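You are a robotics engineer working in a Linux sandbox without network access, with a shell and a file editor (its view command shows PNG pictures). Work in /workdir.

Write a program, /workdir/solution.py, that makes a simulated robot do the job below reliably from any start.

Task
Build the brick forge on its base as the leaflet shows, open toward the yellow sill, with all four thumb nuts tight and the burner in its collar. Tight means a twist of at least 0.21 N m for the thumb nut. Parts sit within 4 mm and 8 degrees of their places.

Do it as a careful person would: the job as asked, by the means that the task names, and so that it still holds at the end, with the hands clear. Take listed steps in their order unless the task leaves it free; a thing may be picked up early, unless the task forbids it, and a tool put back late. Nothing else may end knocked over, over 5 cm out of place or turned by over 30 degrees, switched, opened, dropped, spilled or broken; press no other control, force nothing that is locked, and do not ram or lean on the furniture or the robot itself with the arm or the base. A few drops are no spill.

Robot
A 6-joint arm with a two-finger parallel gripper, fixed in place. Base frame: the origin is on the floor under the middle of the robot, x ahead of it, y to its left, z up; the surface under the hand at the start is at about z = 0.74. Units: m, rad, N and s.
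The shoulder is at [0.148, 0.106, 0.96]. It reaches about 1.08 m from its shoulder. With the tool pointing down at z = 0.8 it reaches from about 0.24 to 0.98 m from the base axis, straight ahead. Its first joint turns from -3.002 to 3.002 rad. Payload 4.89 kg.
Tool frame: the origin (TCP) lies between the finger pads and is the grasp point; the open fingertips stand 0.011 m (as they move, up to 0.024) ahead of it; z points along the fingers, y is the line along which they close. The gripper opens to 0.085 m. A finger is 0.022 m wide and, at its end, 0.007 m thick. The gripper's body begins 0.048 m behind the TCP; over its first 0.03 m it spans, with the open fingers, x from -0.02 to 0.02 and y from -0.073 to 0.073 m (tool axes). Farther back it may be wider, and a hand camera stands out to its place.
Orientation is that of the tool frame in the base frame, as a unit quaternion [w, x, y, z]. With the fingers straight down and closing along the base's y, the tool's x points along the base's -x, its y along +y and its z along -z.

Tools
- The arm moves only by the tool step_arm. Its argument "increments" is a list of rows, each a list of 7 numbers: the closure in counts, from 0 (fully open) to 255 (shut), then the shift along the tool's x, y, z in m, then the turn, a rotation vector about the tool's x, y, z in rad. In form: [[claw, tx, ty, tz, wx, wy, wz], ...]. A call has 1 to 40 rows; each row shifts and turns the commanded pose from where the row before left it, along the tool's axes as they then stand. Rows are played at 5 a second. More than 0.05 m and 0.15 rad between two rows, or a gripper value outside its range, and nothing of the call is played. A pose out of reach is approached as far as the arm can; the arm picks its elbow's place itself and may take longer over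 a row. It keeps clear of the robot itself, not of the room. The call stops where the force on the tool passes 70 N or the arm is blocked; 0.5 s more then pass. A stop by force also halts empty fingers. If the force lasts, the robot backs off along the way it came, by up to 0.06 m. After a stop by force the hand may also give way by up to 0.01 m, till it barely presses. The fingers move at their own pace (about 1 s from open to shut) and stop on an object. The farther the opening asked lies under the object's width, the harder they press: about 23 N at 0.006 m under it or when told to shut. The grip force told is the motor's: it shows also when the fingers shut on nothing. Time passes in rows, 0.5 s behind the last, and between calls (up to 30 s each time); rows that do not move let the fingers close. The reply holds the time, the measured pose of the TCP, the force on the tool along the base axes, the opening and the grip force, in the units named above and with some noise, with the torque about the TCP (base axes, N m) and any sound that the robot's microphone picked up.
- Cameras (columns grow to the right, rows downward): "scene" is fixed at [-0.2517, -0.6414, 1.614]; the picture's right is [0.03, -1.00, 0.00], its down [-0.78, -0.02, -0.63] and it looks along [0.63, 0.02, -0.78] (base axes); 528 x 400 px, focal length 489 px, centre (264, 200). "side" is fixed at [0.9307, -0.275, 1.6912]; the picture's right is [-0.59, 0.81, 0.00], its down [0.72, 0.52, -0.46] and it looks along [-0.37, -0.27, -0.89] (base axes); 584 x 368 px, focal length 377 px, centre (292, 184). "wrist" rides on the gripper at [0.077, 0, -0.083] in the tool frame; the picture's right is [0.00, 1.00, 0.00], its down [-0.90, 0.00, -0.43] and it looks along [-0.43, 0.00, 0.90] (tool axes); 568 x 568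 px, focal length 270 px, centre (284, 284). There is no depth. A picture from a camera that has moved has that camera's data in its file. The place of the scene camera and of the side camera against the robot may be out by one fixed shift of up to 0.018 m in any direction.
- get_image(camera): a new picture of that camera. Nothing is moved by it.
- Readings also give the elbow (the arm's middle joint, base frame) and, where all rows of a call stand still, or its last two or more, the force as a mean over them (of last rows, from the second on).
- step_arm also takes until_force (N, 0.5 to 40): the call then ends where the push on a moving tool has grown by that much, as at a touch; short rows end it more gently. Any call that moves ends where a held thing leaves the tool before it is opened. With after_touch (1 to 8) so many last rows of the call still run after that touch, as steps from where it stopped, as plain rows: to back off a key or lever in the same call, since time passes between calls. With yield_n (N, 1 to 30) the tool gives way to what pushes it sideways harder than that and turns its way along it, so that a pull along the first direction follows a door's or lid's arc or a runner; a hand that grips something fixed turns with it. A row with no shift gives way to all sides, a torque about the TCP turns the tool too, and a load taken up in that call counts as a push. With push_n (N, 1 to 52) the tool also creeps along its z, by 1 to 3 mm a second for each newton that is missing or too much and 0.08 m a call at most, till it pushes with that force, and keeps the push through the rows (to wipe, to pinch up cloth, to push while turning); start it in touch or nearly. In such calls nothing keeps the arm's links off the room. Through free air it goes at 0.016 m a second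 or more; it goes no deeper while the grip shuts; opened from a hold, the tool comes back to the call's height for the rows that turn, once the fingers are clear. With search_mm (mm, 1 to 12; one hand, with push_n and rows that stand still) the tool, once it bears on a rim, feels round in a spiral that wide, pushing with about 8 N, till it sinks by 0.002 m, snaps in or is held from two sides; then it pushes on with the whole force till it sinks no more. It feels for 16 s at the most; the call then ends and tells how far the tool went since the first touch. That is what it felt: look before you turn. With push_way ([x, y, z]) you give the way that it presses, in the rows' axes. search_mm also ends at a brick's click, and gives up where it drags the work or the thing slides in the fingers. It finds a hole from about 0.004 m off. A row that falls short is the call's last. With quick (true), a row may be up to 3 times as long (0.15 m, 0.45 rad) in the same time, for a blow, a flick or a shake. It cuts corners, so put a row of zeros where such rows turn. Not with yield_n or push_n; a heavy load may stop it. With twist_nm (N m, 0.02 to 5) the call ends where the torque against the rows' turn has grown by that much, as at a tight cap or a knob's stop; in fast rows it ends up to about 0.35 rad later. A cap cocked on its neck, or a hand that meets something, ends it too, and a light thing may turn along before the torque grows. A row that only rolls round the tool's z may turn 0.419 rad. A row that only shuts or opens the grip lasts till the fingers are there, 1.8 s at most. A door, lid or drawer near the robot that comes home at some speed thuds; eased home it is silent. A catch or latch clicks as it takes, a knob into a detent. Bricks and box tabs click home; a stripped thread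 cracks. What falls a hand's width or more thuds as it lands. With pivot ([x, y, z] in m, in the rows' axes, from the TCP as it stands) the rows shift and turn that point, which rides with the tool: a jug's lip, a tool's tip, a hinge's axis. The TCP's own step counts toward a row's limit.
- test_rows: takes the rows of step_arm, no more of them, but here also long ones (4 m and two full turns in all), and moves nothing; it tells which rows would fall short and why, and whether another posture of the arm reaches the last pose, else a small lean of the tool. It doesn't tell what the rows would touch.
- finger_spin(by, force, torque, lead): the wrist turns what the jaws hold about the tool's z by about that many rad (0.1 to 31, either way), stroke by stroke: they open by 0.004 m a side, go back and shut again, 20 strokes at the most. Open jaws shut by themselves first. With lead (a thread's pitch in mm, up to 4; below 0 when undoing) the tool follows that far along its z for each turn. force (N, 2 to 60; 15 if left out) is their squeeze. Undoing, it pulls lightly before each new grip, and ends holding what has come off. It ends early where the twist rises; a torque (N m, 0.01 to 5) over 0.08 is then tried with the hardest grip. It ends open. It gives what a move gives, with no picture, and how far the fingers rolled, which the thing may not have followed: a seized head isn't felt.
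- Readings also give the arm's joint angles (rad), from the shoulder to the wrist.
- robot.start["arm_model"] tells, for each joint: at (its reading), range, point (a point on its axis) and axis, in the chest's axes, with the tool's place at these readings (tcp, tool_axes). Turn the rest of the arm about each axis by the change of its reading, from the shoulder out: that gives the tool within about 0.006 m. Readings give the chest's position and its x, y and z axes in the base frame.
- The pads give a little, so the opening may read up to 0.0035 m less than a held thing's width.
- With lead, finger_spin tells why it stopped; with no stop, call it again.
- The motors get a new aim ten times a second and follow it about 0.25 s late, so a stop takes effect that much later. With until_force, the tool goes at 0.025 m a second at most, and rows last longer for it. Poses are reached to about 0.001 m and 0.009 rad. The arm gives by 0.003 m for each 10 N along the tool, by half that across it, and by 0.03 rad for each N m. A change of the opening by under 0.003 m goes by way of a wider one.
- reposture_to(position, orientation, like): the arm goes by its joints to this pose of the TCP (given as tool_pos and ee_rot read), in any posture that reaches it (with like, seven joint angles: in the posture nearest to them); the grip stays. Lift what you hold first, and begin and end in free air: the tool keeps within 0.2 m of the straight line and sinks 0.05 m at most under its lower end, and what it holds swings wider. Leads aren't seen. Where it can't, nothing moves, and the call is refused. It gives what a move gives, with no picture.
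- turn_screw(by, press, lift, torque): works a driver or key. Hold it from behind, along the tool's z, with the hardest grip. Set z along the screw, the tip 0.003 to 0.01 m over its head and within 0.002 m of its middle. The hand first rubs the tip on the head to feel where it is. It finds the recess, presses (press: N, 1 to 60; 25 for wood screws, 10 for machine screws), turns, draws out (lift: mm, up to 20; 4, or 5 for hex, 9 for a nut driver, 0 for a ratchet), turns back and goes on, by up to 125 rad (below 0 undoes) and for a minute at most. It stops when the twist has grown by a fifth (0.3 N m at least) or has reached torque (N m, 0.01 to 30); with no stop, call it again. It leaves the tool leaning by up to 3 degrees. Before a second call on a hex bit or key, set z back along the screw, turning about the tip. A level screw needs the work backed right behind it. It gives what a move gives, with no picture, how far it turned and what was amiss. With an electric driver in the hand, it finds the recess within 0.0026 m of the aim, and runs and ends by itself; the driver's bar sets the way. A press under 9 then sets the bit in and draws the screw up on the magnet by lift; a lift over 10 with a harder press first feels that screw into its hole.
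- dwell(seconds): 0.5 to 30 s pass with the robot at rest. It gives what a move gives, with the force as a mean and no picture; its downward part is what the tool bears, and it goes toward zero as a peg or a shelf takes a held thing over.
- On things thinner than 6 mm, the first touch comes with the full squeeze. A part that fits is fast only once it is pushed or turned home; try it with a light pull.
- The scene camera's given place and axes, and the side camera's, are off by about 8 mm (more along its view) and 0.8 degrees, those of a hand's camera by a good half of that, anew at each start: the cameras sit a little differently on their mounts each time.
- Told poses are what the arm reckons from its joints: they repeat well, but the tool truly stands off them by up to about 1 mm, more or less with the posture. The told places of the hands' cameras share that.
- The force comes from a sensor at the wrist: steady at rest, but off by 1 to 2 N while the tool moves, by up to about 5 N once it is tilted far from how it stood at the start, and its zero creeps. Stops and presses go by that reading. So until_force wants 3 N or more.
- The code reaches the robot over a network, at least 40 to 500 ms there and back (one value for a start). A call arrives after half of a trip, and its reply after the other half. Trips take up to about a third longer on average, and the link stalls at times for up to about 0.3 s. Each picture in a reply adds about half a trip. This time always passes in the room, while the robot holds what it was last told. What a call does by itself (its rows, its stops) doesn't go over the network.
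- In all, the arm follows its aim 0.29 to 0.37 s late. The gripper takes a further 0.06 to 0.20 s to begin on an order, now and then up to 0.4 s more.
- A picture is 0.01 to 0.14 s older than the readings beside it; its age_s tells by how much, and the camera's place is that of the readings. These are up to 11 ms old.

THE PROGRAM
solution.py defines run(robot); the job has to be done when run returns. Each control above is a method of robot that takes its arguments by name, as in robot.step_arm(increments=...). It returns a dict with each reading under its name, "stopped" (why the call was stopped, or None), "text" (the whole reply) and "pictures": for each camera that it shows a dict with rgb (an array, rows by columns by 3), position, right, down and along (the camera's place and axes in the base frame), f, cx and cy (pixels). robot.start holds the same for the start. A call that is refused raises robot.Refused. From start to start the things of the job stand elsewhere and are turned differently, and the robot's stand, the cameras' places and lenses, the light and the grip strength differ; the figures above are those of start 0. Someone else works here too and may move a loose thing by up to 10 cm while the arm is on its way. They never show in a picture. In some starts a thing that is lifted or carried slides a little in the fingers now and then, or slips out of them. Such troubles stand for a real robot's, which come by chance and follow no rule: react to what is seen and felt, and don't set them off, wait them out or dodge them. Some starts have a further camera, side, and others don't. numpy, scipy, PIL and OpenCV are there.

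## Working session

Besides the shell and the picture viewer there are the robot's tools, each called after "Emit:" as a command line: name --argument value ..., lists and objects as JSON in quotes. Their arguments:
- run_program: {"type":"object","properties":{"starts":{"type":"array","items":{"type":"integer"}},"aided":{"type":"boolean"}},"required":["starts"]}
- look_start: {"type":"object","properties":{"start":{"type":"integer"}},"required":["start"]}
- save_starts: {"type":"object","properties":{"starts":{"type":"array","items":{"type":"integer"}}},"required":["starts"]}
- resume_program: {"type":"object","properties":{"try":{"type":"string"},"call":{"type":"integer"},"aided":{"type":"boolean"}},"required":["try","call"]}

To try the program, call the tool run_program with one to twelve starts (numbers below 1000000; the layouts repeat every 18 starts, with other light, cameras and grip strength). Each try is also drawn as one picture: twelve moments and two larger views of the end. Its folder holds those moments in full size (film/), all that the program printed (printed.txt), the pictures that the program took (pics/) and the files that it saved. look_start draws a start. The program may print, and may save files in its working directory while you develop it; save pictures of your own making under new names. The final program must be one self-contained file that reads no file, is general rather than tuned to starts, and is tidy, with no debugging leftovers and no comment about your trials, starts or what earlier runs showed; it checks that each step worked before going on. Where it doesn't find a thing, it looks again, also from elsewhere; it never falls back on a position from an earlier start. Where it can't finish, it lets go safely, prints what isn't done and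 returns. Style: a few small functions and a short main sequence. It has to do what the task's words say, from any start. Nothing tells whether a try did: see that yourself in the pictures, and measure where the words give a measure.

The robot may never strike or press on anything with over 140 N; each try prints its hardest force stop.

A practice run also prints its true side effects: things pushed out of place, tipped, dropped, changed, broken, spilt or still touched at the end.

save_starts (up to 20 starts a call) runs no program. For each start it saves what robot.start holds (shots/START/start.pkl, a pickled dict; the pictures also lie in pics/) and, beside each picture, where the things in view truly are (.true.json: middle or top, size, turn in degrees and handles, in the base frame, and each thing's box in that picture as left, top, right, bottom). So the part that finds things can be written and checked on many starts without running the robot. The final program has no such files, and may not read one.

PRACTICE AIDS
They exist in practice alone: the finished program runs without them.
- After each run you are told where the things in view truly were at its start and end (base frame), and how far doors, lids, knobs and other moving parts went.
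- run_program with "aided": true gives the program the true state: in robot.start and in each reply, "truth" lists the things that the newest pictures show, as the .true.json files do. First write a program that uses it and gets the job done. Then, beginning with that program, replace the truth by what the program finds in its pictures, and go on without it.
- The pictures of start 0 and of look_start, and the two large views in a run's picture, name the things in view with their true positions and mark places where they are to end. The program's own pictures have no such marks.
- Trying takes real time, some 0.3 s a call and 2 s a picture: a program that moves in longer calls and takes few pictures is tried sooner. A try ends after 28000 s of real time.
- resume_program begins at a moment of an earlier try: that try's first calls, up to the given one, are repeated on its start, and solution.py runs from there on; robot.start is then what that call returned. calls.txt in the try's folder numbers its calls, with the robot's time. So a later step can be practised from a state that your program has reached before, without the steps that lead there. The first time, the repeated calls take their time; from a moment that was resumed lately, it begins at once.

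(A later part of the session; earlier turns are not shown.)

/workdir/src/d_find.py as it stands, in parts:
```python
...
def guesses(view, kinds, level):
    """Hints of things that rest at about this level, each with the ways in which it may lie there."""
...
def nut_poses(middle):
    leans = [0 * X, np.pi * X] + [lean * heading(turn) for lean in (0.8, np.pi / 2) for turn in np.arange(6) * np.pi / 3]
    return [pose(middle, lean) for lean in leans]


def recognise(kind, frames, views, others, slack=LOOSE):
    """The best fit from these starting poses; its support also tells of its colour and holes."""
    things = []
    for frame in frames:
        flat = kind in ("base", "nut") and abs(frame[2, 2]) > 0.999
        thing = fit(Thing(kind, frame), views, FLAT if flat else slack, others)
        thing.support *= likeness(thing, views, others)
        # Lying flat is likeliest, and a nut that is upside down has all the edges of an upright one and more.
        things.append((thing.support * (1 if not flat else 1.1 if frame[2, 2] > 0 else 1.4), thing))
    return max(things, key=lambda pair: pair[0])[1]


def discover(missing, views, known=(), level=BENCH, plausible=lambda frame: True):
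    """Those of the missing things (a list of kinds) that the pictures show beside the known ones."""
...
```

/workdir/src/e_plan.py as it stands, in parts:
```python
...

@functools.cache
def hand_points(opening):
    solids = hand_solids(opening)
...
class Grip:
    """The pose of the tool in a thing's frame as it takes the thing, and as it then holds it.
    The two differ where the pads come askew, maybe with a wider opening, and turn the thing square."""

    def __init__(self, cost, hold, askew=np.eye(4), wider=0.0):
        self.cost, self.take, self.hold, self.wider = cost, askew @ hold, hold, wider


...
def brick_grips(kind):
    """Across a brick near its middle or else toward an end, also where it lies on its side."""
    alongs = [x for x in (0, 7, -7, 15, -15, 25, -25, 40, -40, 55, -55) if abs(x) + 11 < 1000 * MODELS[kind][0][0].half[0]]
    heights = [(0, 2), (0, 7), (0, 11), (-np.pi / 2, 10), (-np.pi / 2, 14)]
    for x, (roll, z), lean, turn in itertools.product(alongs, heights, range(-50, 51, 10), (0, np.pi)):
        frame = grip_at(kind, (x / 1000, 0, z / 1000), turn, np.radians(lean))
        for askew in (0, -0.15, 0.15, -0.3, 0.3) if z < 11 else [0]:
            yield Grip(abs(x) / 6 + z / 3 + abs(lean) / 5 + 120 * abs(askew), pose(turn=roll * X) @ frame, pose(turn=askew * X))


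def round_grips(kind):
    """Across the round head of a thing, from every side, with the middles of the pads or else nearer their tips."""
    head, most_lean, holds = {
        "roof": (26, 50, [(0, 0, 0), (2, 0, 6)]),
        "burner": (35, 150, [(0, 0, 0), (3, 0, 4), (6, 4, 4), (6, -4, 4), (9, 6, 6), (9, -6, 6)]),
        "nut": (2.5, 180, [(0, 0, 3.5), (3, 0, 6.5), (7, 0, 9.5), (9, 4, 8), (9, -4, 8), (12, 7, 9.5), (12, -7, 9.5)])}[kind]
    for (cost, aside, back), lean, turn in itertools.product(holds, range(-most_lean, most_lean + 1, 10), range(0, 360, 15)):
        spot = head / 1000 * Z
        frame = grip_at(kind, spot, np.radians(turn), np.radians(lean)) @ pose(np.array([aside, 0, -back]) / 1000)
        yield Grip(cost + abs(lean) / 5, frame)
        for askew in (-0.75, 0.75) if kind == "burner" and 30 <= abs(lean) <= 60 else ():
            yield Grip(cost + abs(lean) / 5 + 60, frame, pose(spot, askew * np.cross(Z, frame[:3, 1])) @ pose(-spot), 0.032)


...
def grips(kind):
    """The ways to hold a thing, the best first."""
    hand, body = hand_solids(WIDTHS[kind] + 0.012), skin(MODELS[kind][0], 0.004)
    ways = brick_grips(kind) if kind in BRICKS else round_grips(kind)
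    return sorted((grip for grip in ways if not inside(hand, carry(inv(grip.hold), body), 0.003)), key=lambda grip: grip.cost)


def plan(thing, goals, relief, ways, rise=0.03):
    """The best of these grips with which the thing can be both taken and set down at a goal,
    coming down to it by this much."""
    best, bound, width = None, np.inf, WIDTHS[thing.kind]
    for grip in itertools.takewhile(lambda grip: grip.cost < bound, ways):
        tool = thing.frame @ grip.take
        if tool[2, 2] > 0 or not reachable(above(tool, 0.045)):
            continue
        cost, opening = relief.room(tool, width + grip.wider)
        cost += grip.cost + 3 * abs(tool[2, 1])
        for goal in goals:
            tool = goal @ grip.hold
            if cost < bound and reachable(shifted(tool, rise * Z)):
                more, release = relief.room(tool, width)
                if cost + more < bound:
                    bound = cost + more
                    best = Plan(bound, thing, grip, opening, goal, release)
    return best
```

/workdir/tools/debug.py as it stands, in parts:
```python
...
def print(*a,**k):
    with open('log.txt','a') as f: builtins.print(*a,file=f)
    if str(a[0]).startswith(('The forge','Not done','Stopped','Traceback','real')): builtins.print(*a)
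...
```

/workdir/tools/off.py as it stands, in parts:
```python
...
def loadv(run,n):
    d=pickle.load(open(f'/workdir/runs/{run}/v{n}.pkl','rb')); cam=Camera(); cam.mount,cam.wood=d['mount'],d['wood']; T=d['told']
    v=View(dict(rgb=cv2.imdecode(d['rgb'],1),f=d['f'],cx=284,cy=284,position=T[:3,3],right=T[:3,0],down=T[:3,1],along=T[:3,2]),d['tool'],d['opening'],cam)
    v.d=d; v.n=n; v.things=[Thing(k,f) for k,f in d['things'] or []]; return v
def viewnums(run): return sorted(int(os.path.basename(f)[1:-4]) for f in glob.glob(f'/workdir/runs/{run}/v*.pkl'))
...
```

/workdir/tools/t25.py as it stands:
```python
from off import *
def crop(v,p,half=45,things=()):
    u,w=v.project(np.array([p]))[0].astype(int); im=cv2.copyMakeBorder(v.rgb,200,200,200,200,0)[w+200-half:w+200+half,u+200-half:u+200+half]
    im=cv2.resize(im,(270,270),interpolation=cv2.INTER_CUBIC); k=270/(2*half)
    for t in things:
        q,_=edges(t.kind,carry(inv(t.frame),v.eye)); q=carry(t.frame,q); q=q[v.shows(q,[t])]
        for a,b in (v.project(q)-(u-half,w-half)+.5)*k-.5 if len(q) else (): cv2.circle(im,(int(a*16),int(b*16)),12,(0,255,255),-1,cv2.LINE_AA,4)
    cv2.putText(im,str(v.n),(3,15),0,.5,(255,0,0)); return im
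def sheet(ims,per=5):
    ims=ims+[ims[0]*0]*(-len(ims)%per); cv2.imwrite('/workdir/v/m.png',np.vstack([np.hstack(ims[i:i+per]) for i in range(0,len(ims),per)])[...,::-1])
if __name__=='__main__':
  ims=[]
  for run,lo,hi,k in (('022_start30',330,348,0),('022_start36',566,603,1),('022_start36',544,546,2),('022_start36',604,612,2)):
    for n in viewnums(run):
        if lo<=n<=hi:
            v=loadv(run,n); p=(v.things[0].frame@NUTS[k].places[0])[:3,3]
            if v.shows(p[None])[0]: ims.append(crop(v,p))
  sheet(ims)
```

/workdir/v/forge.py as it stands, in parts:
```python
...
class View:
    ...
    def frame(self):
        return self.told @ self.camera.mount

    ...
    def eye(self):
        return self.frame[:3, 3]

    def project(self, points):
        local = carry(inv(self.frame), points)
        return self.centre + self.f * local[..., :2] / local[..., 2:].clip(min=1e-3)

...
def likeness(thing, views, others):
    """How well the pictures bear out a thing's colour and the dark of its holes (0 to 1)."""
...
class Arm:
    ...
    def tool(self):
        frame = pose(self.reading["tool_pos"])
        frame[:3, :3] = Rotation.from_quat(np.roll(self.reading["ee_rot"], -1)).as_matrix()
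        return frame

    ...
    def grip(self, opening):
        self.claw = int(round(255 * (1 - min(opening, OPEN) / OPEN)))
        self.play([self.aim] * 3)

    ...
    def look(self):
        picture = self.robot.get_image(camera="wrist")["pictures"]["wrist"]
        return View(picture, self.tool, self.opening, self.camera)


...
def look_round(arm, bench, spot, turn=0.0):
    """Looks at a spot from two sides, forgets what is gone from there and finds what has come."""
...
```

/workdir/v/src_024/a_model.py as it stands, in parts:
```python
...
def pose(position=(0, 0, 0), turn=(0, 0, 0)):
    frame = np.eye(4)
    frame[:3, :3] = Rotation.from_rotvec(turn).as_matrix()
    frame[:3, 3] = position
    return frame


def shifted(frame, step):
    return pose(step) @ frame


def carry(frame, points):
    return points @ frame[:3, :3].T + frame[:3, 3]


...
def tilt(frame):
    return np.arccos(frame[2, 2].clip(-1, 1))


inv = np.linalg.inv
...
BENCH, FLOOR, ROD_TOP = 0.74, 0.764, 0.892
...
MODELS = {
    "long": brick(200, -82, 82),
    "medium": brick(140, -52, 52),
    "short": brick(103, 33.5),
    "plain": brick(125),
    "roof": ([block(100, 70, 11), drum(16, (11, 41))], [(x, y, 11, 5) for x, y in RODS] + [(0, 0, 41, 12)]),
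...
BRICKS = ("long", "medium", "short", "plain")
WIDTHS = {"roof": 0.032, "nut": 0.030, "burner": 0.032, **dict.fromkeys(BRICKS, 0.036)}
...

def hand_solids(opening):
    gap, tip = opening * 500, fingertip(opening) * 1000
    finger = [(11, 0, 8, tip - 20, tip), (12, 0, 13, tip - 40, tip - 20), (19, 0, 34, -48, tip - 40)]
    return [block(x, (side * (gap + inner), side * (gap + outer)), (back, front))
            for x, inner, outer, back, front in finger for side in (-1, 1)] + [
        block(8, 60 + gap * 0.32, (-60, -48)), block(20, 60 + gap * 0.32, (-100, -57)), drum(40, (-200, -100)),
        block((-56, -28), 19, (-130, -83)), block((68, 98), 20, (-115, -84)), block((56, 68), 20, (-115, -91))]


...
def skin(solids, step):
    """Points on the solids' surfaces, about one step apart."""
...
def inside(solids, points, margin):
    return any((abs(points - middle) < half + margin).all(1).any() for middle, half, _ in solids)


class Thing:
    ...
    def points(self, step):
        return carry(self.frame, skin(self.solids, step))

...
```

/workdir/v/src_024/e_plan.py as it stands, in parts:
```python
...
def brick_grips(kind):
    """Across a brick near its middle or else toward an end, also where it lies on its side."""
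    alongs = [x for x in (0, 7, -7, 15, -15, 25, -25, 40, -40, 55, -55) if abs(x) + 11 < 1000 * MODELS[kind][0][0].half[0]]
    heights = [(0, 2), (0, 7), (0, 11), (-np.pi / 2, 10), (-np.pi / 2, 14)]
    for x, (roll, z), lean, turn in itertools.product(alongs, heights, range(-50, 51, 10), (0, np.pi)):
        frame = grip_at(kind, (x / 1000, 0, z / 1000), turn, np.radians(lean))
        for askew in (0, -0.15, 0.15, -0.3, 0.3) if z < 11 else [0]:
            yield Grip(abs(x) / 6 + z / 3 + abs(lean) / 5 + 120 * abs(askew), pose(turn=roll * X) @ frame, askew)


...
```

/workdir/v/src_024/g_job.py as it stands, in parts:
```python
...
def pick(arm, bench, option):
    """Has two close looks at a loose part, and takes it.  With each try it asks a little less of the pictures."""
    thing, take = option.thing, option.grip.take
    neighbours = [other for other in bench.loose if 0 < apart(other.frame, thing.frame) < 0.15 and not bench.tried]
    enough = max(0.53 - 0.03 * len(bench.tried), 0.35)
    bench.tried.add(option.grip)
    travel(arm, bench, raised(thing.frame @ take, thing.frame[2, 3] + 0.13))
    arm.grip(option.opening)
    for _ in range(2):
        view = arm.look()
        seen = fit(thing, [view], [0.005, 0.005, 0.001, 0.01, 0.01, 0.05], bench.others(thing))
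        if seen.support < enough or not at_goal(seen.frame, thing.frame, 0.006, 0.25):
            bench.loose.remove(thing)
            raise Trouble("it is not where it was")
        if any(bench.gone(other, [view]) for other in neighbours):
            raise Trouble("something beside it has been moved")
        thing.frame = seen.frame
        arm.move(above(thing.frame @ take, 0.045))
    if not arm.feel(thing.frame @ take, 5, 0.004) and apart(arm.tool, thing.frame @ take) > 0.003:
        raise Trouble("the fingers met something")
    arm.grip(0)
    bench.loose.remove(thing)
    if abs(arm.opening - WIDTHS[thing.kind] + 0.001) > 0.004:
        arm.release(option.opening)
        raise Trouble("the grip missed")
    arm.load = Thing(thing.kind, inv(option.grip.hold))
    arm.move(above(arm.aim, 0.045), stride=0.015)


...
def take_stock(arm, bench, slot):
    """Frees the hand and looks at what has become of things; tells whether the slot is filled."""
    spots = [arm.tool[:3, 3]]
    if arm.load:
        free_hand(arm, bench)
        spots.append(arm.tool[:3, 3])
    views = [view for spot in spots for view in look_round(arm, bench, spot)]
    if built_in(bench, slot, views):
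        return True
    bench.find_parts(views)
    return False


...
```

Emit:
run_program --starts '[54,56,57,60,62,71]' --aided true

```text
start 54: the program ran to its end; ended at 330 s after 141 calls; force stops 0; side effects: none; picture: runs/025_start54/film.png
truly, at the start (base frame, m): forge base middle [0.523, -0.643, 0.816], turned 136.0 degrees; long brick middle [0.769, -0.466, 0.765], turned -45.0 degrees; short brick middle [0.119, -0.941, 0.756], turned 127.0 degrees; short brick middle [0.347, -0.695, 0.764], turned 86.0 degrees; medium brick middle [0.886, -0.423, 0.762], turned -46.0 degrees; medium brick middle [0.742, -0.535, 0.765], turned -44.0 degrees; plain brick middle [0.133, -0.769, 0.761], turned 3.0 degrees; long brick middle [0.725, -0.316, 0.765], turned -50.0 degrees; short brick middle [0.296, -0.559, 0.756], turned 48.0 degrees; short brick middle [0.578, -0.444, 0.765], turned 129.0 degrees; forge roof middle [0.363, -0.915, 0.785], turned -135.0 degrees; gas burner middle [0.211, -0.636, 0.801], turned 51.0 degrees; thumb nut middle [0.445, -0.457, 0.748], turned -46.0 degrees; thumb nut middle [0.733, -0.188, 0.748], turned -23.0 degrees; thumb nut middle [0.585, -0.294, 0.748], turned 7.0 degrees; thumb nut middle [0.514, -0.339, 0.748], turned -165.0 degrees
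truly, at the end (base frame, m): forge base middle [0.523, -0.643, 0.816], turned 136.0 degrees; long brick middle [0.769, -0.466, 0.765], turned -45.0 degrees; short brick middle [0.119, -0.941, 0.756], turned 127.0 degrees; short brick middle [0.347, -0.695, 0.764], turned 86.0 degrees; medium brick middle [0.886, -0.423, 0.762], turned -46.0 degrees; medium brick middle [0.742, -0.535, 0.765], turned -44.0 degrees; plain brick middle [0.133, -0.769, 0.761], turned 3.0 degrees; long brick middle [0.725, -0.316, 0.765], turned -50.0 degrees; short brick middle [0.296, -0.559, 0.756], turned 48.0 degrees; short brick middle [0.578, -0.444, 0.765], turned 129.0 degrees; forge roof middle [0.363, -0.915, 0.785], turned -135.0 degrees; gas burner middle [0.171, -0.536, 0.755], turned -179.0 degrees; thumb nut middle [0.581, -0.156, 0.748], turned 15.0 degrees; thumb nut middle [0.733, -0.188, 0.748], turned -23.0 degrees; thumb nut middle [0.585, -0.294, 0.748], turned 7.0 degrees; thumb nut middle [0.514, -0.339, 0.748], turned -165.0 degrees
Stopped: test over
Not done: long not built in, short not built in, short not built in, medium not built in, medium not built in, plain not built in, long not built in, short not built in, short not built in, roof not built in, nut not built in, nut not built in, nut not built in, nut not built in, burner not built in, nut not tight, nut not tight, nut not tight, nut not tight
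real 486 cpu 78 began 02:13

start 56: the program ran to its end; ended at 200 s after 85 calls; force stops 0; side effects: none; picture: runs/025_start56/film.png
truly, at the start (base frame, m): forge base middle [0.463, -0.699, 0.816], turned -136.0 degrees; long brick middle [0.698, -0.466, 0.765], turned -45.0 degrees; short brick middle [0.016, -0.863, 0.762], turned 9.0 degrees; short brick middle [0.164, -0.558, 0.756], turned 168.0 degrees; medium brick middle [0.282, -0.55, 0.756], turned 124.0 degrees; medium brick middle [0.671, -0.535, 0.765], turned -44.0 degrees; plain brick middle [0.08, -0.705, 0.756], turned -136.0 degrees; long brick middle [0.782, -0.475, 0.765], turned -46.0 degrees; short brick middle [0.527, -0.455, 0.765], turned -86.0 degrees; short brick middle [0.446, -0.337, 0.756], turned -105.0 degrees; forge roof middle [0.293, -0.915, 0.785], turned -135.0 degrees; gas burner middle [0.062, -0.955, 0.801], turned 106.0 degrees; thumb nut middle [0.822, -0.385, 0.748], turned 130.0 degrees; thumb nut middle [0.604, -0.358, 0.757], turned 89.0 degrees; thumb nut middle [0.608, -0.262, 0.753], turned -151.0 degrees; thumb nut middle [0.356, -0.453, 0.748], turned -161.0 degrees
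truly, at the end (base frame, m): forge base middle [0.463, -0.699, 0.816], turned -136.0 degrees; long brick middle [0.698, -0.466, 0.765], turned -45.0 degrees; short brick middle [0.016, -0.863, 0.762], turned 9.0 degrees; short brick middle [0.164, -0.558, 0.756], turned 168.0 degrees; medium brick middle [0.282, -0.55, 0.756], turned 124.0 degrees; medium brick middle [0.671, -0.535, 0.765], turned -44.0 degrees; plain brick middle [0.08, -0.705, 0.756], turned -136.0 degrees; long brick middle [0.782, -0.475, 0.765], turned -46.0 degrees; short brick middle [0.527, -0.455, 0.765], turned -86.0 degrees; short brick middle [0.446, -0.337, 0.756], turned -105.0 degrees; forge roof middle [0.293, -0.915, 0.785], turned -135.0 degrees; gas burner middle [-0.004, -0.982, 0.755], turned -148.0 degrees; thumb nut middle [0.822, -0.385, 0.748], turned 130.0 degrees; thumb nut middle [0.604, -0.358, 0.757], turned 89.0 degrees; thumb nut middle [0.608, -0.262, 0.753], turned -151.0 degrees; thumb nut middle [0.522, -0.197, 0.755], turned -135.0 degrees
Stopped: test over
Not done: long not built in, short not built in, short not built in, medium not built in, medium not built in, plain not built in, long not built in, short not built in, short not built in, roof not built in, nut not built in, nut not built in, nut not built in, nut not built in, burner not built in, nut not tight, nut not tight, nut not tight, nut not tight
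real 321 cpu 54 began 02:13

start 57: the program ran to its end; ended at 430 s after 192 calls; force stops 0; side effects: none; picture: runs/025_start57/film.png
truly, at the start (base frame, m): forge base middle [0.62, -0.065, 0.816], turned -95.0 degrees; long brick middle [0.723, 0.264, 0.765], turned 0.0 degrees; short brick middle [0.584, -0.318, 0.765], turned 0.0 degrees; short brick middle [0.594, -0.392, 0.765], turned 177.0 degrees; medium brick middle [0.787, 0.068, 0.763], turned 103.0 degrees; medium brick middle [0.753, 0.196, 0.765], turned 1.0 degrees; plain brick middle [0.569, -0.542, 0.761], turned -135.0 degrees; long brick middle [0.763, 0.357, 0.765], turned 173.0 degrees; short brick middle [0.567, 0.187, 0.765], turned 72.0 degrees; short brick middle [0.506, 0.407, 0.756], turned -170.0 degrees; forge roof middle [0.751, -0.36, 0.785], turned -91.0 degrees; gas burner middle [0.458, -0.232, 0.801], turned 76.0 degrees; thumb nut middle [0.642, 0.196, 0.757], turned 135.0 degrees; thumb nut middle [0.474, 0.039, 0.748], turned 164.0 degrees; thumb nut middle [0.641, 0.108, 0.757], turned 142.0 degrees; thumb nut middle [0.475, 0.204, 0.748], turned -130.0 degrees
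truly, at the end (base frame, m): forge base middle [0.62, -0.065, 0.816], turned -95.0 degrees; long brick middle [0.723, 0.264, 0.765], turned 0.0 degrees; short brick middle [0.584, -0.318, 0.765], turned 0.0 degrees; short brick middle [0.594, -0.392, 0.765], turned 177.0 degrees; medium brick middle [0.787, 0.068, 0.763], turned 103.0 degrees; medium brick middle [0.753, 0.196, 0.765], turned 1.0 degrees; plain brick middle [0.569, -0.542, 0.761], turned -135.0 degrees; long brick middle [0.763, 0.357, 0.765], turned 173.0 degrees; short brick middle [0.567, 0.187, 0.765], turned 72.0 degrees; short brick middle [0.506, 0.407, 0.756], turned -170.0 degrees; forge roof middle [0.751, -0.36, 0.785], turned -91.0 degrees; gas burner middle [0.41, -0.239, 0.755], turned -3.0 degrees; thumb nut middle [0.642, 0.196, 0.757], turned 135.0 degrees; thumb nut middle [0.369, -0.403, 0.748], turned -91.0 degrees; thumb nut middle [0.641, 0.108, 0.757], turned 142.0 degrees; thumb nut middle [0.475, 0.204, 0.748], turned -130.0 degrees
Stopped: test over
Not done: long not built in, short not built in, short not built in, medium not built in, medium not built in, plain not built in, long not built in, short not built in, short not built in, roof not built in, nut not built in, nut not built in, nut not built in, nut not built in, burner not built in, nut not tight, nut not tight, nut not tight, nut not tight
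real 612 cpu 96 began 02:13

start 60: the program ran to its end; ended at 416 s after 179 calls; force stops 0; side effects: none; picture: runs/025_start60/film.png
truly, at the start (base frame, m): forge base middle [0.505, -0.588, 0.816], turned 48.0 degrees; long brick middle [0.804, -0.431, 0.765], turned -45.0 degrees; short brick middle [0.306, -0.62, 0.763], turned -55.0 degrees; short brick middle [0.333, -0.471, 0.756], turned 83.0 degrees; medium brick middle [0.729, -0.548, 0.765], turned -45.0 degrees; medium brick middle [0.777, -0.5, 0.765], turned -44.0 degrees; plain brick middle [0.103, -0.815, 0.762], turned -139.0 degrees; long brick middle [0.731, -0.163, 0.756], turned 135.0 degrees; short brick middle [0.522, -0.235, 0.756], turned 20.0 degrees; short brick middle [0.605, -0.452, 0.765], turned 116.0 degrees; forge roof middle [0.377, -0.88, 0.785], turned -141.0 degrees; gas burner middle [0.367, -0.688, 0.81], turned 139.0 degrees; thumb nut middle [0.88, -0.385, 0.757], turned -142.0 degrees; thumb nut middle [0.754, -0.305, 0.757], turned 165.0 degrees; thumb nut middle [0.649, -0.18, 0.748], turned -6.0 degrees; thumb nut middle [0.925, -0.356, 0.748], turned 59.0 degrees
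truly, at the end (base frame, m): forge base middle [0.505, -0.588, 0.816], turned 48.0 degrees; long brick middle [0.804, -0.431, 0.765], turned -45.0 degrees; short brick middle [0.306, -0.62, 0.763], turned -55.0 degrees; short brick middle [0.333, -0.471, 0.756], turned 83.0 degrees; medium brick middle [0.729, -0.548, 0.765], turned -45.0 degrees; medium brick middle [0.777, -0.5, 0.765], turned -44.0 degrees; plain brick middle [0.103, -0.815, 0.762], turned -139.0 degrees; long brick middle [0.731, -0.163, 0.756], turned 135.0 degrees; short brick middle [0.522, -0.235, 0.756], turned 20.0 degrees; short brick middle [0.605, -0.452, 0.765], turned 116.0 degrees; forge roof middle [0.377, -0.88, 0.785], turned -141.0 degrees; gas burner middle [0.486, -0.33, 0.755], turned -99.0 degrees; thumb nut middle [0.88, -0.385, 0.757], turned -142.0 degrees; thumb nut middle [0.754, -0.305, 0.757], turned 165.0 degrees; thumb nut middle [0.568, -0.079, 0.748], turned 29.0 degrees; thumb nut middle [0.925, -0.356, 0.748], turned 59.0 degrees
Stopped: test over
Not done: long not built in, short not built in, short not built in, medium not built in, medium not built in, plain not built in, long not built in, short not built in, short not built in, roof not built in, nut not built in, nut not built in, nut not built in, nut not built in, burner not built in, nut not tight, nut not tight, nut not tight, nut not tight
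real 632 cpu 110 began 02:13

start 62: the program ran to its end; ended at 385 s after 163 calls; force stops 0; side effects: none; picture: runs/025_start62/film.png
truly, at the start (base frame, m): forge base middle [0.638, -0.005, 0.816], turned -90.0 degrees; long brick middle [0.723, 0.314, 0.765], turned 0.0 degrees; short brick middle [0.556, -0.501, 0.756], turned 16.0 degrees; short brick middle [0.498, -0.171, 0.762], turned 9.0 degrees; medium brick middle [0.753, 0.178, 0.765], turned 0.0 degrees; medium brick middle [0.753, 0.246, 0.765], turned 1.0 degrees; plain brick middle [0.789, -0.054, 0.756], turned -94.0 degrees; long brick middle [0.75, 0.385, 0.765], turned -8.0 degrees; short brick middle [0.474, 0.306, 0.756], turned -100.0 degrees; short brick middle [0.46, 0.14, 0.756], turned -170.0 degrees; forge roof middle [0.754, -0.29, 0.785], turned -90.0 degrees; gas burner middle [0.44, -0.327, 0.801], turned 149.0 degrees; thumb nut middle [0.461, 0.074, 0.748], turned 56.0 degrees; thumb nut middle [0.608, 0.2, 0.757], turned 151.0 degrees; thumb nut middle [0.496, 0.428, 0.748], turned 72.0 degrees; thumb nut middle [0.422, 0.202, 0.748], turned -104.0 degrees
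truly, at the end (base frame, m): forge base middle [0.638, -0.005, 0.816], turned -90.0 degrees; long brick middle [0.723, 0.314, 0.765], turned 0.0 degrees; short brick middle [0.556, -0.501, 0.756], turned 16.0 degrees; short brick middle [0.498, -0.171, 0.762], turned 9.0 degrees; medium brick middle [0.753, 0.178, 0.765], turned 0.0 degrees; medium brick middle [0.753, 0.246, 0.765], turned 1.0 degrees; plain brick middle [0.789, -0.054, 0.756], turned -94.0 degrees; long brick middle [0.75, 0.385, 0.765], turned -8.0 degrees; short brick middle [0.474, 0.306, 0.756], turned -100.0 degrees; short brick middle [0.46, 0.14, 0.756], turned -170.0 degrees; forge roof middle [0.754, -0.29, 0.785], turned -90.0 degrees; gas burner middle [0.362, 0.376, 0.755], turned 134.0 degrees; thumb nut middle [0.401, -0.344, 0.748], turned 29.0 degrees; thumb nut middle [0.608, 0.2, 0.757], turned 151.0 degrees; thumb nut middle [0.496, 0.428, 0.748], turned 72.0 degrees; thumb nut middle [0.422, 0.202, 0.748], turned -104.0 degrees
Stopped: test over
Not done: long not built in, short not built in, short not built in, medium not built in, medium not built in, plain not built in, long not built in, short not built in, short not built in, roof not built in, nut not built in, nut not built in, nut not built in, nut not built in, burner not built in, nut not tight, nut not tight, nut not tight, nut not tight
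real 521 cpu 82 began 02:14

start 71: the program ran to its end; ended at 228 s after 78 calls; force stops 0; side effects: none; picture: runs/025_start71/film.png
truly, at the start (base frame, m): forge base middle [0.639, -0.056, 0.816], turned -85.0 degrees; long brick middle [0.685, 0.398, 0.756], turned -177.0 degrees; short brick middle [0.62, -0.32, 0.765], turned 119.0 degrees; short brick middle [0.484, -0.286, 0.761], turned 161.0 degrees; medium brick middle [0.753, 0.128, 0.765], turned 0.0 degrees; medium brick middle [0.7, 0.227, 0.765], turned 3.0 degrees; plain brick middle [0.591, -0.533, 0.756], turned -2.0 degrees; long brick middle [0.723, 0.332, 0.765], turned 0.0 degrees; short brick middle [0.44, -0.059, 0.756], turned -116.0 degrees; short brick middle [0.442, 0.095, 0.756], turned -25.0 degrees; forge roof middle [0.754, -0.34, 0.785], turned -90.0 degrees; gas burner middle [0.462, -0.433, 0.757], turned 90.0 degrees; thumb nut middle [0.446, 0.368, 0.748], turned 92.0 degrees; thumb nut middle [0.559, 0.191, 0.757], turned -32.0 degrees; thumb nut middle [0.466, 0.174, 0.748], turned -24.0 degrees; thumb nut middle [0.784, 0.005, 0.748], turned -98.0 degrees
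truly, at the end (base frame, m): forge base middle [0.639, -0.056, 0.816], turned -85.0 degrees; long brick middle [0.685, 0.398, 0.756], turned -177.0 degrees; short brick middle [0.621, -0.32, 0.765], turned 119.0 degrees; short brick middle [0.484, -0.287, 0.761], turned 160.0 degrees; medium brick middle [0.753, 0.128, 0.765], turned 0.0 degrees; medium brick middle [0.7, 0.227, 0.765], turned 3.0 degrees; plain brick middle [0.591, -0.533, 0.756], turned -2.0 degrees; long brick middle [0.723, 0.332, 0.765], turned 0.0 degrees; short brick middle [0.44, -0.059, 0.756], turned -116.0 degrees; short brick middle [0.442, 0.095, 0.756], turned -25.0 degrees; forge roof middle [0.756, -0.339, 0.785], turned -90.0 degrees; gas burner middle [0.463, -0.442, 0.755], turned 82.0 degrees; thumb nut middle [0.446, 0.368, 0.748], turned 92.0 degrees; thumb nut middle [0.559, 0.191, 0.757], turned -32.0 degrees; thumb nut middle [0.336, 0.162, 0.755], turned 90.0 degrees; thumb nut middle [0.784, 0.005, 0.748], turned -98.0 degrees
Stopped: test over
Not done: long not built in, short not built in, short not built in, medium not built in, medium not built in, plain not built in, long not built in, short not built in, short not built in, roof not built in, nut not built in, nut not built in, nut not built in, nut not built in, burner not built in, nut not tight, nut not tight, nut not tight, nut not tight
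real 387 cpu 93 began 02:14
```

```bash
cd /workdir && for s in 54 56 57 60 62 71; do echo "== $s"; grep -e STEP -e TROUBLE -e BACK -e 'found [a-z]' -e '!!' runs/025_start$s/log.txt | cut -c1-130; done; cat v/a0.txt v/a2.txt
```

```text
== 54
STEP burner 34s#22 [ 211. -635.  803.] tilt 0->90 cost 21 lean 40,50 open 48 wider 0.0
  found burner[ 175. -539.  754.] 0.46  err[-0.1 -0.5 -1. ] tilt 93/89
STEP burner 110s#43 [ 175. -539.  754.] tilt 93->93 cost 77 lean 32,33 open 80 wider 0.032
  TROUBLE in pick 132s#53 the grip missed
  found burner[ 180. -538.  754.] 0.49  err[ 0.3  0.  -0.6] tilt 93/89
STEP burner 145s#60 [ 180. -538.  754.] tilt 93->93 cost 77 lean 33,33 open 80 wider 0.032
  TROUBLE in pick 165s#70 the grip missed
  found burner[ 171. -536.  754.] 0.42  err[-0.1  0.1 -1.4] tilt 92/89
STEP nut 179s#77 [ 445. -457.  749.] tilt 0->83 cost 17 lean 30,53 open 46 wider 0.0
  found nut[ 396. -311.  756.] 0.74  err[ 0.5 -0.2  0.9] tilt 86/90
BACK
STEP nut 283s#119 [ 396. -311.  756.] tilt 86->0 cost 19 lean 56,30 open 46 wider 0.0
  found nut[ 581. -156.  748.] 0.87  err[-0.1 -0.1  0.5] tilt 0/0
== 56
STEP burner 75s#29 [  62. -956.  801.] tilt 1->0 cost 79 lean 52,30 open 80 wider 0.032
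  TROUBLE in pick 97s#39 the grip missed
  found burner[   1. -973.  752.] 0.56  err[-0.9 -1.2 -3.1] tilt 90/89
STEP burner 113s#46 [   1. -973.  752.] tilt 90->90 cost 89 lean 42,33 open 80 wider 0.032
  TROUBLE in pick 132s#56 the grip missed
  found burner[  -5. -983.  751.] 0.52  err[-1.1 -1.4 -3.6] tilt 92/89
STEP nut 145s#63 [ 356. -453.  748.] tilt 0->83 cost 20 lean 40,43 open 46 wider 0.0
BACK
== 57
STEP burner 32s#22 [ 458. -233.  803.] tilt 1->90 cost 22 lean 29,60 open 48 wider 0.0
  found burner[ 410. -244.  753.] 0.61  err[ 1.1 -1.  -1.7] tilt 93/89
STEP burner 103s#43 [ 410. -244.  753.] tilt 93->93 cost 76 lean 32,33 open 80 wider 0.032
  TROUBLE in pick 123s#53 the grip missed
  found burner[ 400. -242.  754.] 0.54  err[ 0.7 -1.2 -1.5] tilt 91/89
STEP burner 136s#60 [ 400. -242.  754.] tilt 91->91 cost 76 lean 31,31 open 80 wider 0.032
  TROUBLE in pick 158s#70 the grip missed
  found burner[ 411. -240.  754.] 0.61  err[ 0.7 -0.7 -1.5] tilt 93/89
STEP nut 170s#77 [475.  39. 749.] tilt 0->83 cost 18 lean 30,53 open 46 wider 0.0
  found nut[ 370. -405.  756.] 0.72  err[ 0.3 -0.   1.1] tilt 85/90
BACK
STEP nut 270s#119 [ 370. -405.  756.] tilt 85->0 cost 19 lean 55,30 open 46 wider 0.0
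  TROUBLE in pick 277s#122 it is not where it was
  found nut[ 370. -408.  743.] 0.69  err[  0.2  -2.8 -11.9] tilt 85/90
STEP nut 291s#129 [ 370. -408.  743.] tilt 85->85 cost 23 lean 5,5 open 46 wider 0.0
  TROUBLE in pick 302s#132 it is not where it was
  found nut[ 371. -407.  744.] 0.69  err[  0.6  -2.5 -10.7] tilt 83/90
STEP nut 315s#139 [ 371. -407.  744.] tilt 83->83 cost 19 lean 3,3 open 46 wider 0.0
  TROUBLE in pick 326s#142 it is not where it was
  found nut[ 371. -408.  743.] 0.65  err[  1.   -2.5 -11.6] tilt 83/90
STEP nut 339s#149 [ 371. -408.  743.] tilt 83->83 cost 21 lean 13,13 open 46 wider 0.0
  found nut[ 473. -245.  751.] 0.73  err[ 1.5 -0.2 -3.8] tilt 84/90
STEP nut 383s#170 [ 473. -245.  751.] tilt 84->0 cost 25 lean 44,40 open 46 wider 0.0
  found nut[ 370. -404.  748.] 0.89  err[ 0.6 -0.7 -0.3] tilt 0/0
== 60
STEP burner 33s#22 [ 366. -688.  811.] tilt 0->90 cost 32 lean 30,61 open 48 wider 0.0
  found burner[ 485. -340.  754.] 0.43  err[-0.3 -0.6 -0.6] tilt 95/89
STEP burner 110s#43 [ 485. -340.  754.] tilt 95->95 cost 80 lean 34,35 open 80 wider 0.032
  TROUBLE in pick 130s#53 the grip missed
  found burner[ 485. -330.  755.] 0.43  err[-0.7 -0.2 -0.2] tilt 95/89
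STEP burner 144s#60 [ 485. -330.  755.] tilt 95->95 cost 77 lean 34,35 open 80 wider 0.032
  TROUBLE in pick 153s#65 it is not where it was
  found burner[ 485. -330.  755.] 0.45  err[-0.6 -0.2 -0.3] tilt 95/89
STEP nut 166s#72 [ 648. -180.  748.] tilt 0->83 cost 23 lean 30,53 open 46 wider 0.0
  found nut[ 199. -504.  751.] 0.59  err[ 0.1 -0.4 -3.8] tilt 86/90
STEP nut 218s#93 [ 199. -504.  751.] tilt 86->149 cost 27 lean 24,39 open 46 wider 0.0
  found nut[ 199. -507.  748.] 0.83 
BACK
STEP nut 263s#114 [ 199. -507.  748.] tilt 180->103 cost 47 lean 50,27 open 46 wider 0.0
  found nut[ 440. -409.  755.] 0.68  err[ 0.6 -1.2  0.1] tilt 100/90
STEP nut 312s#135 [ 440. -409.  755.] tilt 100->100 cost 17 lean 20,20 open 46 wider 0.0
  TROUBLE in pick 324s#140 it is not where it was
  found nut[ 441. -409.  752.] 0.69  err[ 1.8 -0.7 -3.1] tilt 100/90
STEP nut 338s#147 [ 441. -409.  752.] tilt 100->100 cost 18 lean 20,20 open 46 wider 0.0
  TROUBLE in pick 352s#150 it is not where it was
  found nut[ 440. -409.  755.] 0.72  err[ 0.6 -0.8  0.4] tilt 99/90
STEP nut 368s#157 [ 440. -409.  755.] tilt 99->99 cost 17 lean 29,29 open 46 wider 0.0
== 62
STEP burner 36s#22 [ 439. -327.  802.] tilt 1->90 cost 20 lean 39,50 open 48 wider 0.0
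  found burner[356. 380. 746.] 0.60  err[-6.5  3.9 -9.1] tilt 92/89
STEP burner 137s#55 [356. 380. 746.] tilt 92->92 cost 82 lean 32,32 open 80 wider 0.032
  TROUBLE in pick 146s#58 it is not where it was
  found burner[355. 380. 746.] 0.58  err[-7.3  3.6 -9.3] tilt 92/89
STEP burner 185s#77 [355. 380. 746.] tilt 92->92 cost 82 lean 32,32 open 80 wider 0.032
  TROUBLE in pick 194s#80 it is not where it was
  found burner[358. 377. 750.] 0.49  err[-4.4  1.4 -4.9] tilt 98/89
STEP nut 234s#99 [461.  74. 748.] tilt 0->83 cost 21 lean 30,53 open 46 wider 0.0
  found nut[ 345. -185.  756.] 0.67  err[1.1 1.1 0.8] tilt 85/90
BACK
STEP nut 337s#141 [ 345. -185.  756.] tilt 85->0 cost 19 lean 55,30 open 46 wider 0.0
  found nut[ 401. -345.  748.] 0.88  err[-0.3 -0.5 -0.1] tilt 0/0
== 71
STEP burner 44s#22 [ 462. -432.  756.] tilt 93->93 cost 77 lean 32,33 open 80 wider 0.032
  TROUBLE in pick 98s#32 the grip missed
  found burner[ 463. -446.  753.] 0.57  err[ 1.   0.3 -2. ] tilt 89/89
STEP burner 114s#39 [ 463. -446.  753.] tilt 89->89 cost 76 lean 30,29 open 80 wider 0.032
  TROUBLE in pick 143s#49 the grip missed
  found burner[ 464. -442.  752.] 0.58  err[ 1.2  0.3 -2.5] tilt 90/89
STEP nut 160s#56 [467. 175. 748.] tilt 0->83 cost 21 lean 40,43 open 46 wider 0.0
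BACK
024_start43 35 L4.81 base 0.77   bare 1.00 missing ['nut'] false [] low []
024_start46 27 L4.69 base 0.73   bare 1.00 missing [] false [] low [('burner', 0.6)]
024_start47 26 L4.59 base 0.75   bare 1.00 missing [] false [] low []
024_start49 91 L4.61 base 0.75   bare 1.00 missing [] false [] low []
024_start51 83 L4.44 base 0.76   bare 1.00 missing [] false [] low []
024_start52 36 L4.50 base 0.75   bare 1.00 missing [] false [] low []
7 37 L4.94 base 0.75   bare 1.00 missing ['nut'] false [] low []
17 90 L4.55 base 0.70   bare 1.00 missing [] false [] low [('burner', 0.53)]
022_start29 33 L4.96 base 0.75   bare 1.00 missing [] false [] low []
022_start38 27 L4.94 base 0.74   bare 1.00 missing [] false [] low []
024_start32 33 L4.83 base 0.75   bare 1.00 missing [] false [] low []
024_start37 30 L4.79 base 0.74   bare 1.00 missing [] false [] low []
024_start40 27 L4.78 base 0.77   bare 1.00 missing [] false [] low []
024_start43 35 L4.72 base 0.77   bare 1.00 missing ['nut'] false [] low []
024_start47 27 L4.75 base 0.76   bare 1.00 missing [] false [] low []
024_start52 28 L4.69 base 0.75   bare 1.00 missing [] false [] low []
025_start57 28 L4.74 base 0.77   bare 1.00 missing [] false [] low []
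```

```bash
cd /workdir && sed -n 48,54p runs/025_start54/calls.txt | cut -c1-260; cat > tools/t46.py <<'E'
from t25 import *
ims=[]
for run,ns in (('025_start56',(82,85,79)),('025_start71',(75,78,72)),('025_start57',(122,126,129)),('025_start60',(132,135,138,140,150))):
    N=viewnums(run)
    for n in ns:
        if n not in N: continue
        v=loadv(run,n); c=[x for x in v.d['truth'] if 'nut' in x['name'] and x['tilt']>60]
        p={'025_start56':(.522,-.197,.755),'025_start71':(.336,.162,.755),'025_start57':(.370,-.405,.755),'025_start60':(.44,-.408,.755)}[run]
        d=np.linalg.norm(v.eye-p); ims.append(crop(v,p,int(max(20,7.5/d)),[t for t in v.things if t.kind=='nut' and np.linalg.norm(t.frame[:3,3]-p)<.03])); print(run,n,np.round(v.project(np.array([p]))))
sheet(ims,5)
E
cd tools; python3 t46.py
```

```text
48 120.6 s get_image
49 122.1 s step_arm
50 125.3 s step_arm
51 127.5 s step_arm
52 130.0 s step_arm
53 131.8 s step_arm
54 134.9 s step_arm
025_start57 122 [[278. 377.]]
025_start57 126 [[271. 207.]]
025_start57 129 [[287. 206.]]
025_start60 132 [[287. 219.]]
025_start60 135 [[276. 219.]]
025_start60 138 [[280. 206.]]
025_start60 140 [[281. 269.]]
025_start60 150 [[282. 293.]]
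```

View /workdir/v/m.png

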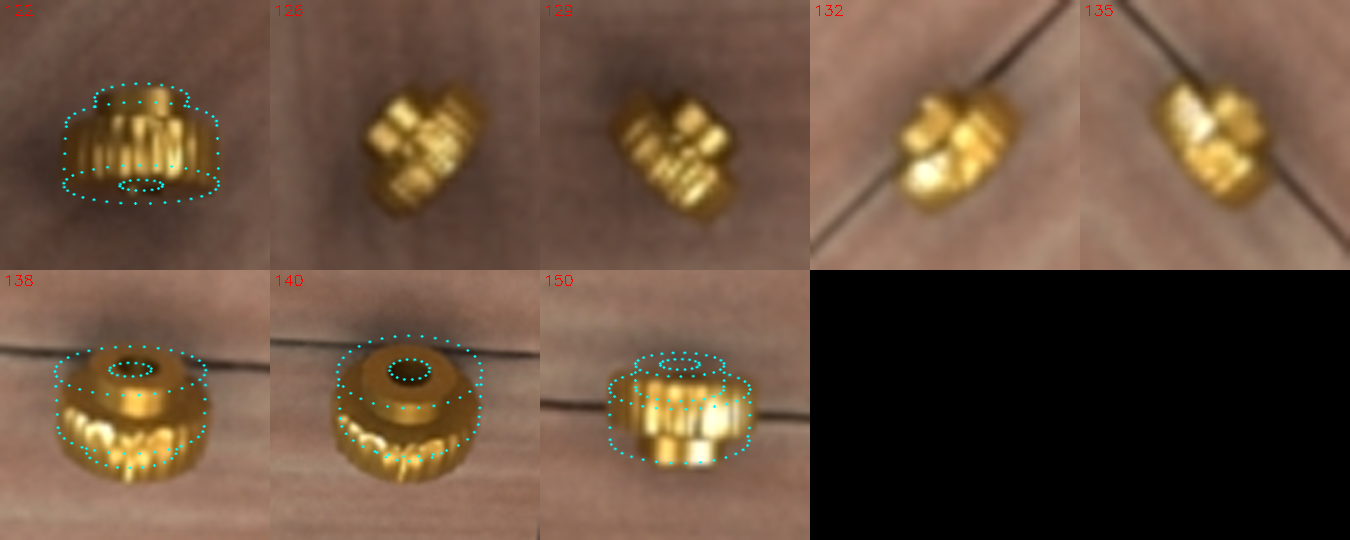

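```bash
cd /workdir && cat > tools/ed.py <<'E'
def sub(p,*pairs):
    p='/workdir/src/'+p; s=open(p).read()
    for a,b in pairs:
        assert s.count(a)==1,(s.count(a),a)
        s=s.replace(a,b)
    open(p,'w').write(s)
E
cd tools && python3 - <<'E'
from ed import sub
sub('d_find.py',('''        thing.support *= likeness(thing, views, others)
''','''        thing.support *= likeness(thing, views, others)
        sunk, way = BENCH - 0.0015 - thing.points(0.01)[:, 2].min(), views[-1].eye - thing.frame[:3, 3]
        thing.frame = shifted(thing.frame, max(sunk, 0) * way / way[2])
'''))
sub('e_plan.py',('''    The two differ where the pads come askew, maybe with a wider opening, and turn the thing square."""

    def __init__(self, cost, hold, askew=np.eye(4), wider=0.0):
        self.cost, self.take, self.hold, self.wider = cost, askew @ hold, hold, wider
''','''    The two differ where the pads come askew and tip the thing square.  A slantwise hold is wider than the thing."""

    def __init__(self, cost, hold, askew=0.0, wider=0.0):
        self.cost, self.take, self.hold, self.wider = cost, pose(turn=askew * X) @ hold, hold, wider
'''),('''pose(turn=roll * X) @ frame, pose(turn=askew * X))''','''pose(turn=roll * X) @ frame, askew)'''),
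('''        for askew in (-0.75, 0.75) if kind == "burner" and 30 <= abs(lean) <= 60 else ():
            yield Grip(cost + abs(lean) / 5 + 60, frame, pose(spot, askew * np.cross(Z, frame[:3, 1])) @ pose(-spot), 0.032)
''','''        for slant in (-0.75, 0.75) if kind == "burner" and 40 <= abs(lean) <= 60 else ():
            yield Grip(cost + 70, pose(spot, slant * np.cross(Z, frame[:3, 1])) @ pose(-spot) @ frame, wider=0.032)
'''),('''    hand, body = hand_solids(WIDTHS[kind] + 0.012), skin(MODELS[kind][0], 0.004)
    ways = brick_grips(kind) if kind in BRICKS else round_grips(kind)
    return sorted((grip for grip in ways if not inside(hand, carry(inv(grip.hold), body), 0.003)), key=lambda grip: grip.cost)
''','''    ways, body = brick_grips(kind) if kind in BRICKS else round_grips(kind), skin(MODELS[kind][0], 0.004)
    return [grip for grip in sorted(ways, key=lambda grip: grip.cost)
            if not inside(hand_solids(WIDTHS[kind] + grip.wider + 0.012), carry(inv(grip.hold), body), 0.003)]
'''),('''    best, bound, width = None, np.inf, WIDTHS[thing.kind]
''','''    best, bound = None, np.inf
'''),('''        tool = thing.frame @ grip.take
        if tool[2, 2]''','''        tool, width = thing.frame @ grip.take, WIDTHS[thing.kind] + grip.wider
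        if tool[2, 2]'''),('''width + grip.wider)
        cost +=''','''width)
        cost +='''),('''def hand_solids''','''def hand_solids''') if 0 else ('''@functools.cache
def hand_points''','''@functools.cache
def hand_points'''))
sub('a_model.py',('''def hand_solids(opening):''','''@functools.lru_cache
def hand_solids(opening):'''))
sub('g_job.py',('''    if abs(arm.opening - WIDTHS[thing.kind] + 0.001) > 0.004:''','''    if not -0.005 < arm.opening - WIDTHS[thing.kind] < 0.003 + option.grip.wider:'''),
('''    views = [view for spot in spots for view in look_round(arm, bench, spot)]
''','''    views = [arm.look()] + [view for spot in spots for view in look_round(arm, bench, spot)]
'''))
E
cat > t47.py <<'E'
from t25 import *
ims=[]
for run,ns,p in (('025_start57',(122,126,129),(.370,-.405,.755)),('025_start57',(126,129),(.370,-.405,.755)),('025_start57',(132,136,139),(.370,-.405,.755)),('025_start60',(132,135),(.44,-.408,.755)),('025_start60',(140,144,147),(.44,-.408,.755)),('025_start60',(150,154,157),(.44,-.408,.755)),('025_start56',None,(.522,-.197,.755)),('025_start71',None,(.336,.162,.755)),('024_start30',(427,431,434),(.758,-.302,.753)),('024_start30',(437,441,444),(.758,-.302,.753))):
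    ns=ns or viewnums(run)[-2:]
    V=[loadv(run,n) for n in ns]; H=[h for v in V for h in guesses(v,['nut'],BENCH) if np.linalg.norm(h[2][0][:3,3]-p)<.03]
    f=discover(['nut'],V,plausible=lambda F:np.linalg.norm(F[:3,3]-p)<.03)
    r=f or [recognise('nut',nut_poses(np.array(p)),V,[])]
    print(run,ns,len(H),bool(f),[(np.round((t.frame[:3,3]-p)*1000,1),round(np.degrees(tilt(t.frame))),round(t.support,2)) for t in r])
    for v in V[:1]+V[-1:]: ims.append(crop(v,p,int(max(20,7.5/np.linalg.norm(v.eye-p))),r))
sheet(ims,6)
E
python3 t47.py
```

```text
025_start57 (122, 126, 129) 9 True [(array([ 0.9, -0.7, -2.2]), 85, np.float64(0.61))]
025_start57 (126, 129) 6 True [(array([-1.5, -2.9, -2.3]), 85, np.float64(0.69))]
025_start57 (132, 136, 139) 9 True [(array([ 0.6, -0.3,  1.1]), 84, np.float64(0.58))]
025_start60 (132, 135) 6 True [(array([-0.4, -1.2,  0.1]), 100, np.float64(0.68))]
025_start60 (140, 144, 147) 9 True [(array([-0.3, -0.4, -0.6]), 89, np.float64(0.64))]
025_start60 (150, 154, 157) 9 True [(array([-0.3, -0.2,  0.7]), 85, np.float64(0.53))]
025_start56 [81, 84] 5 True [(array([ 1.6, -4.5, -2.3]), 86, np.float64(0.54))]
025_start71 [74, 77] 4 False [(array([-1. ,  1. , -0.4]), 90, np.float64(0.64))]
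024_start30 (427, 431, 434) 9 True [(array([0. , 0.3, 1.5]), 52, np.float64(0.59))]
024_start30 (437, 441, 444) 9 True [(array([-0.2,  0.3,  0.5]), 52, np.float64(0.62))]
```

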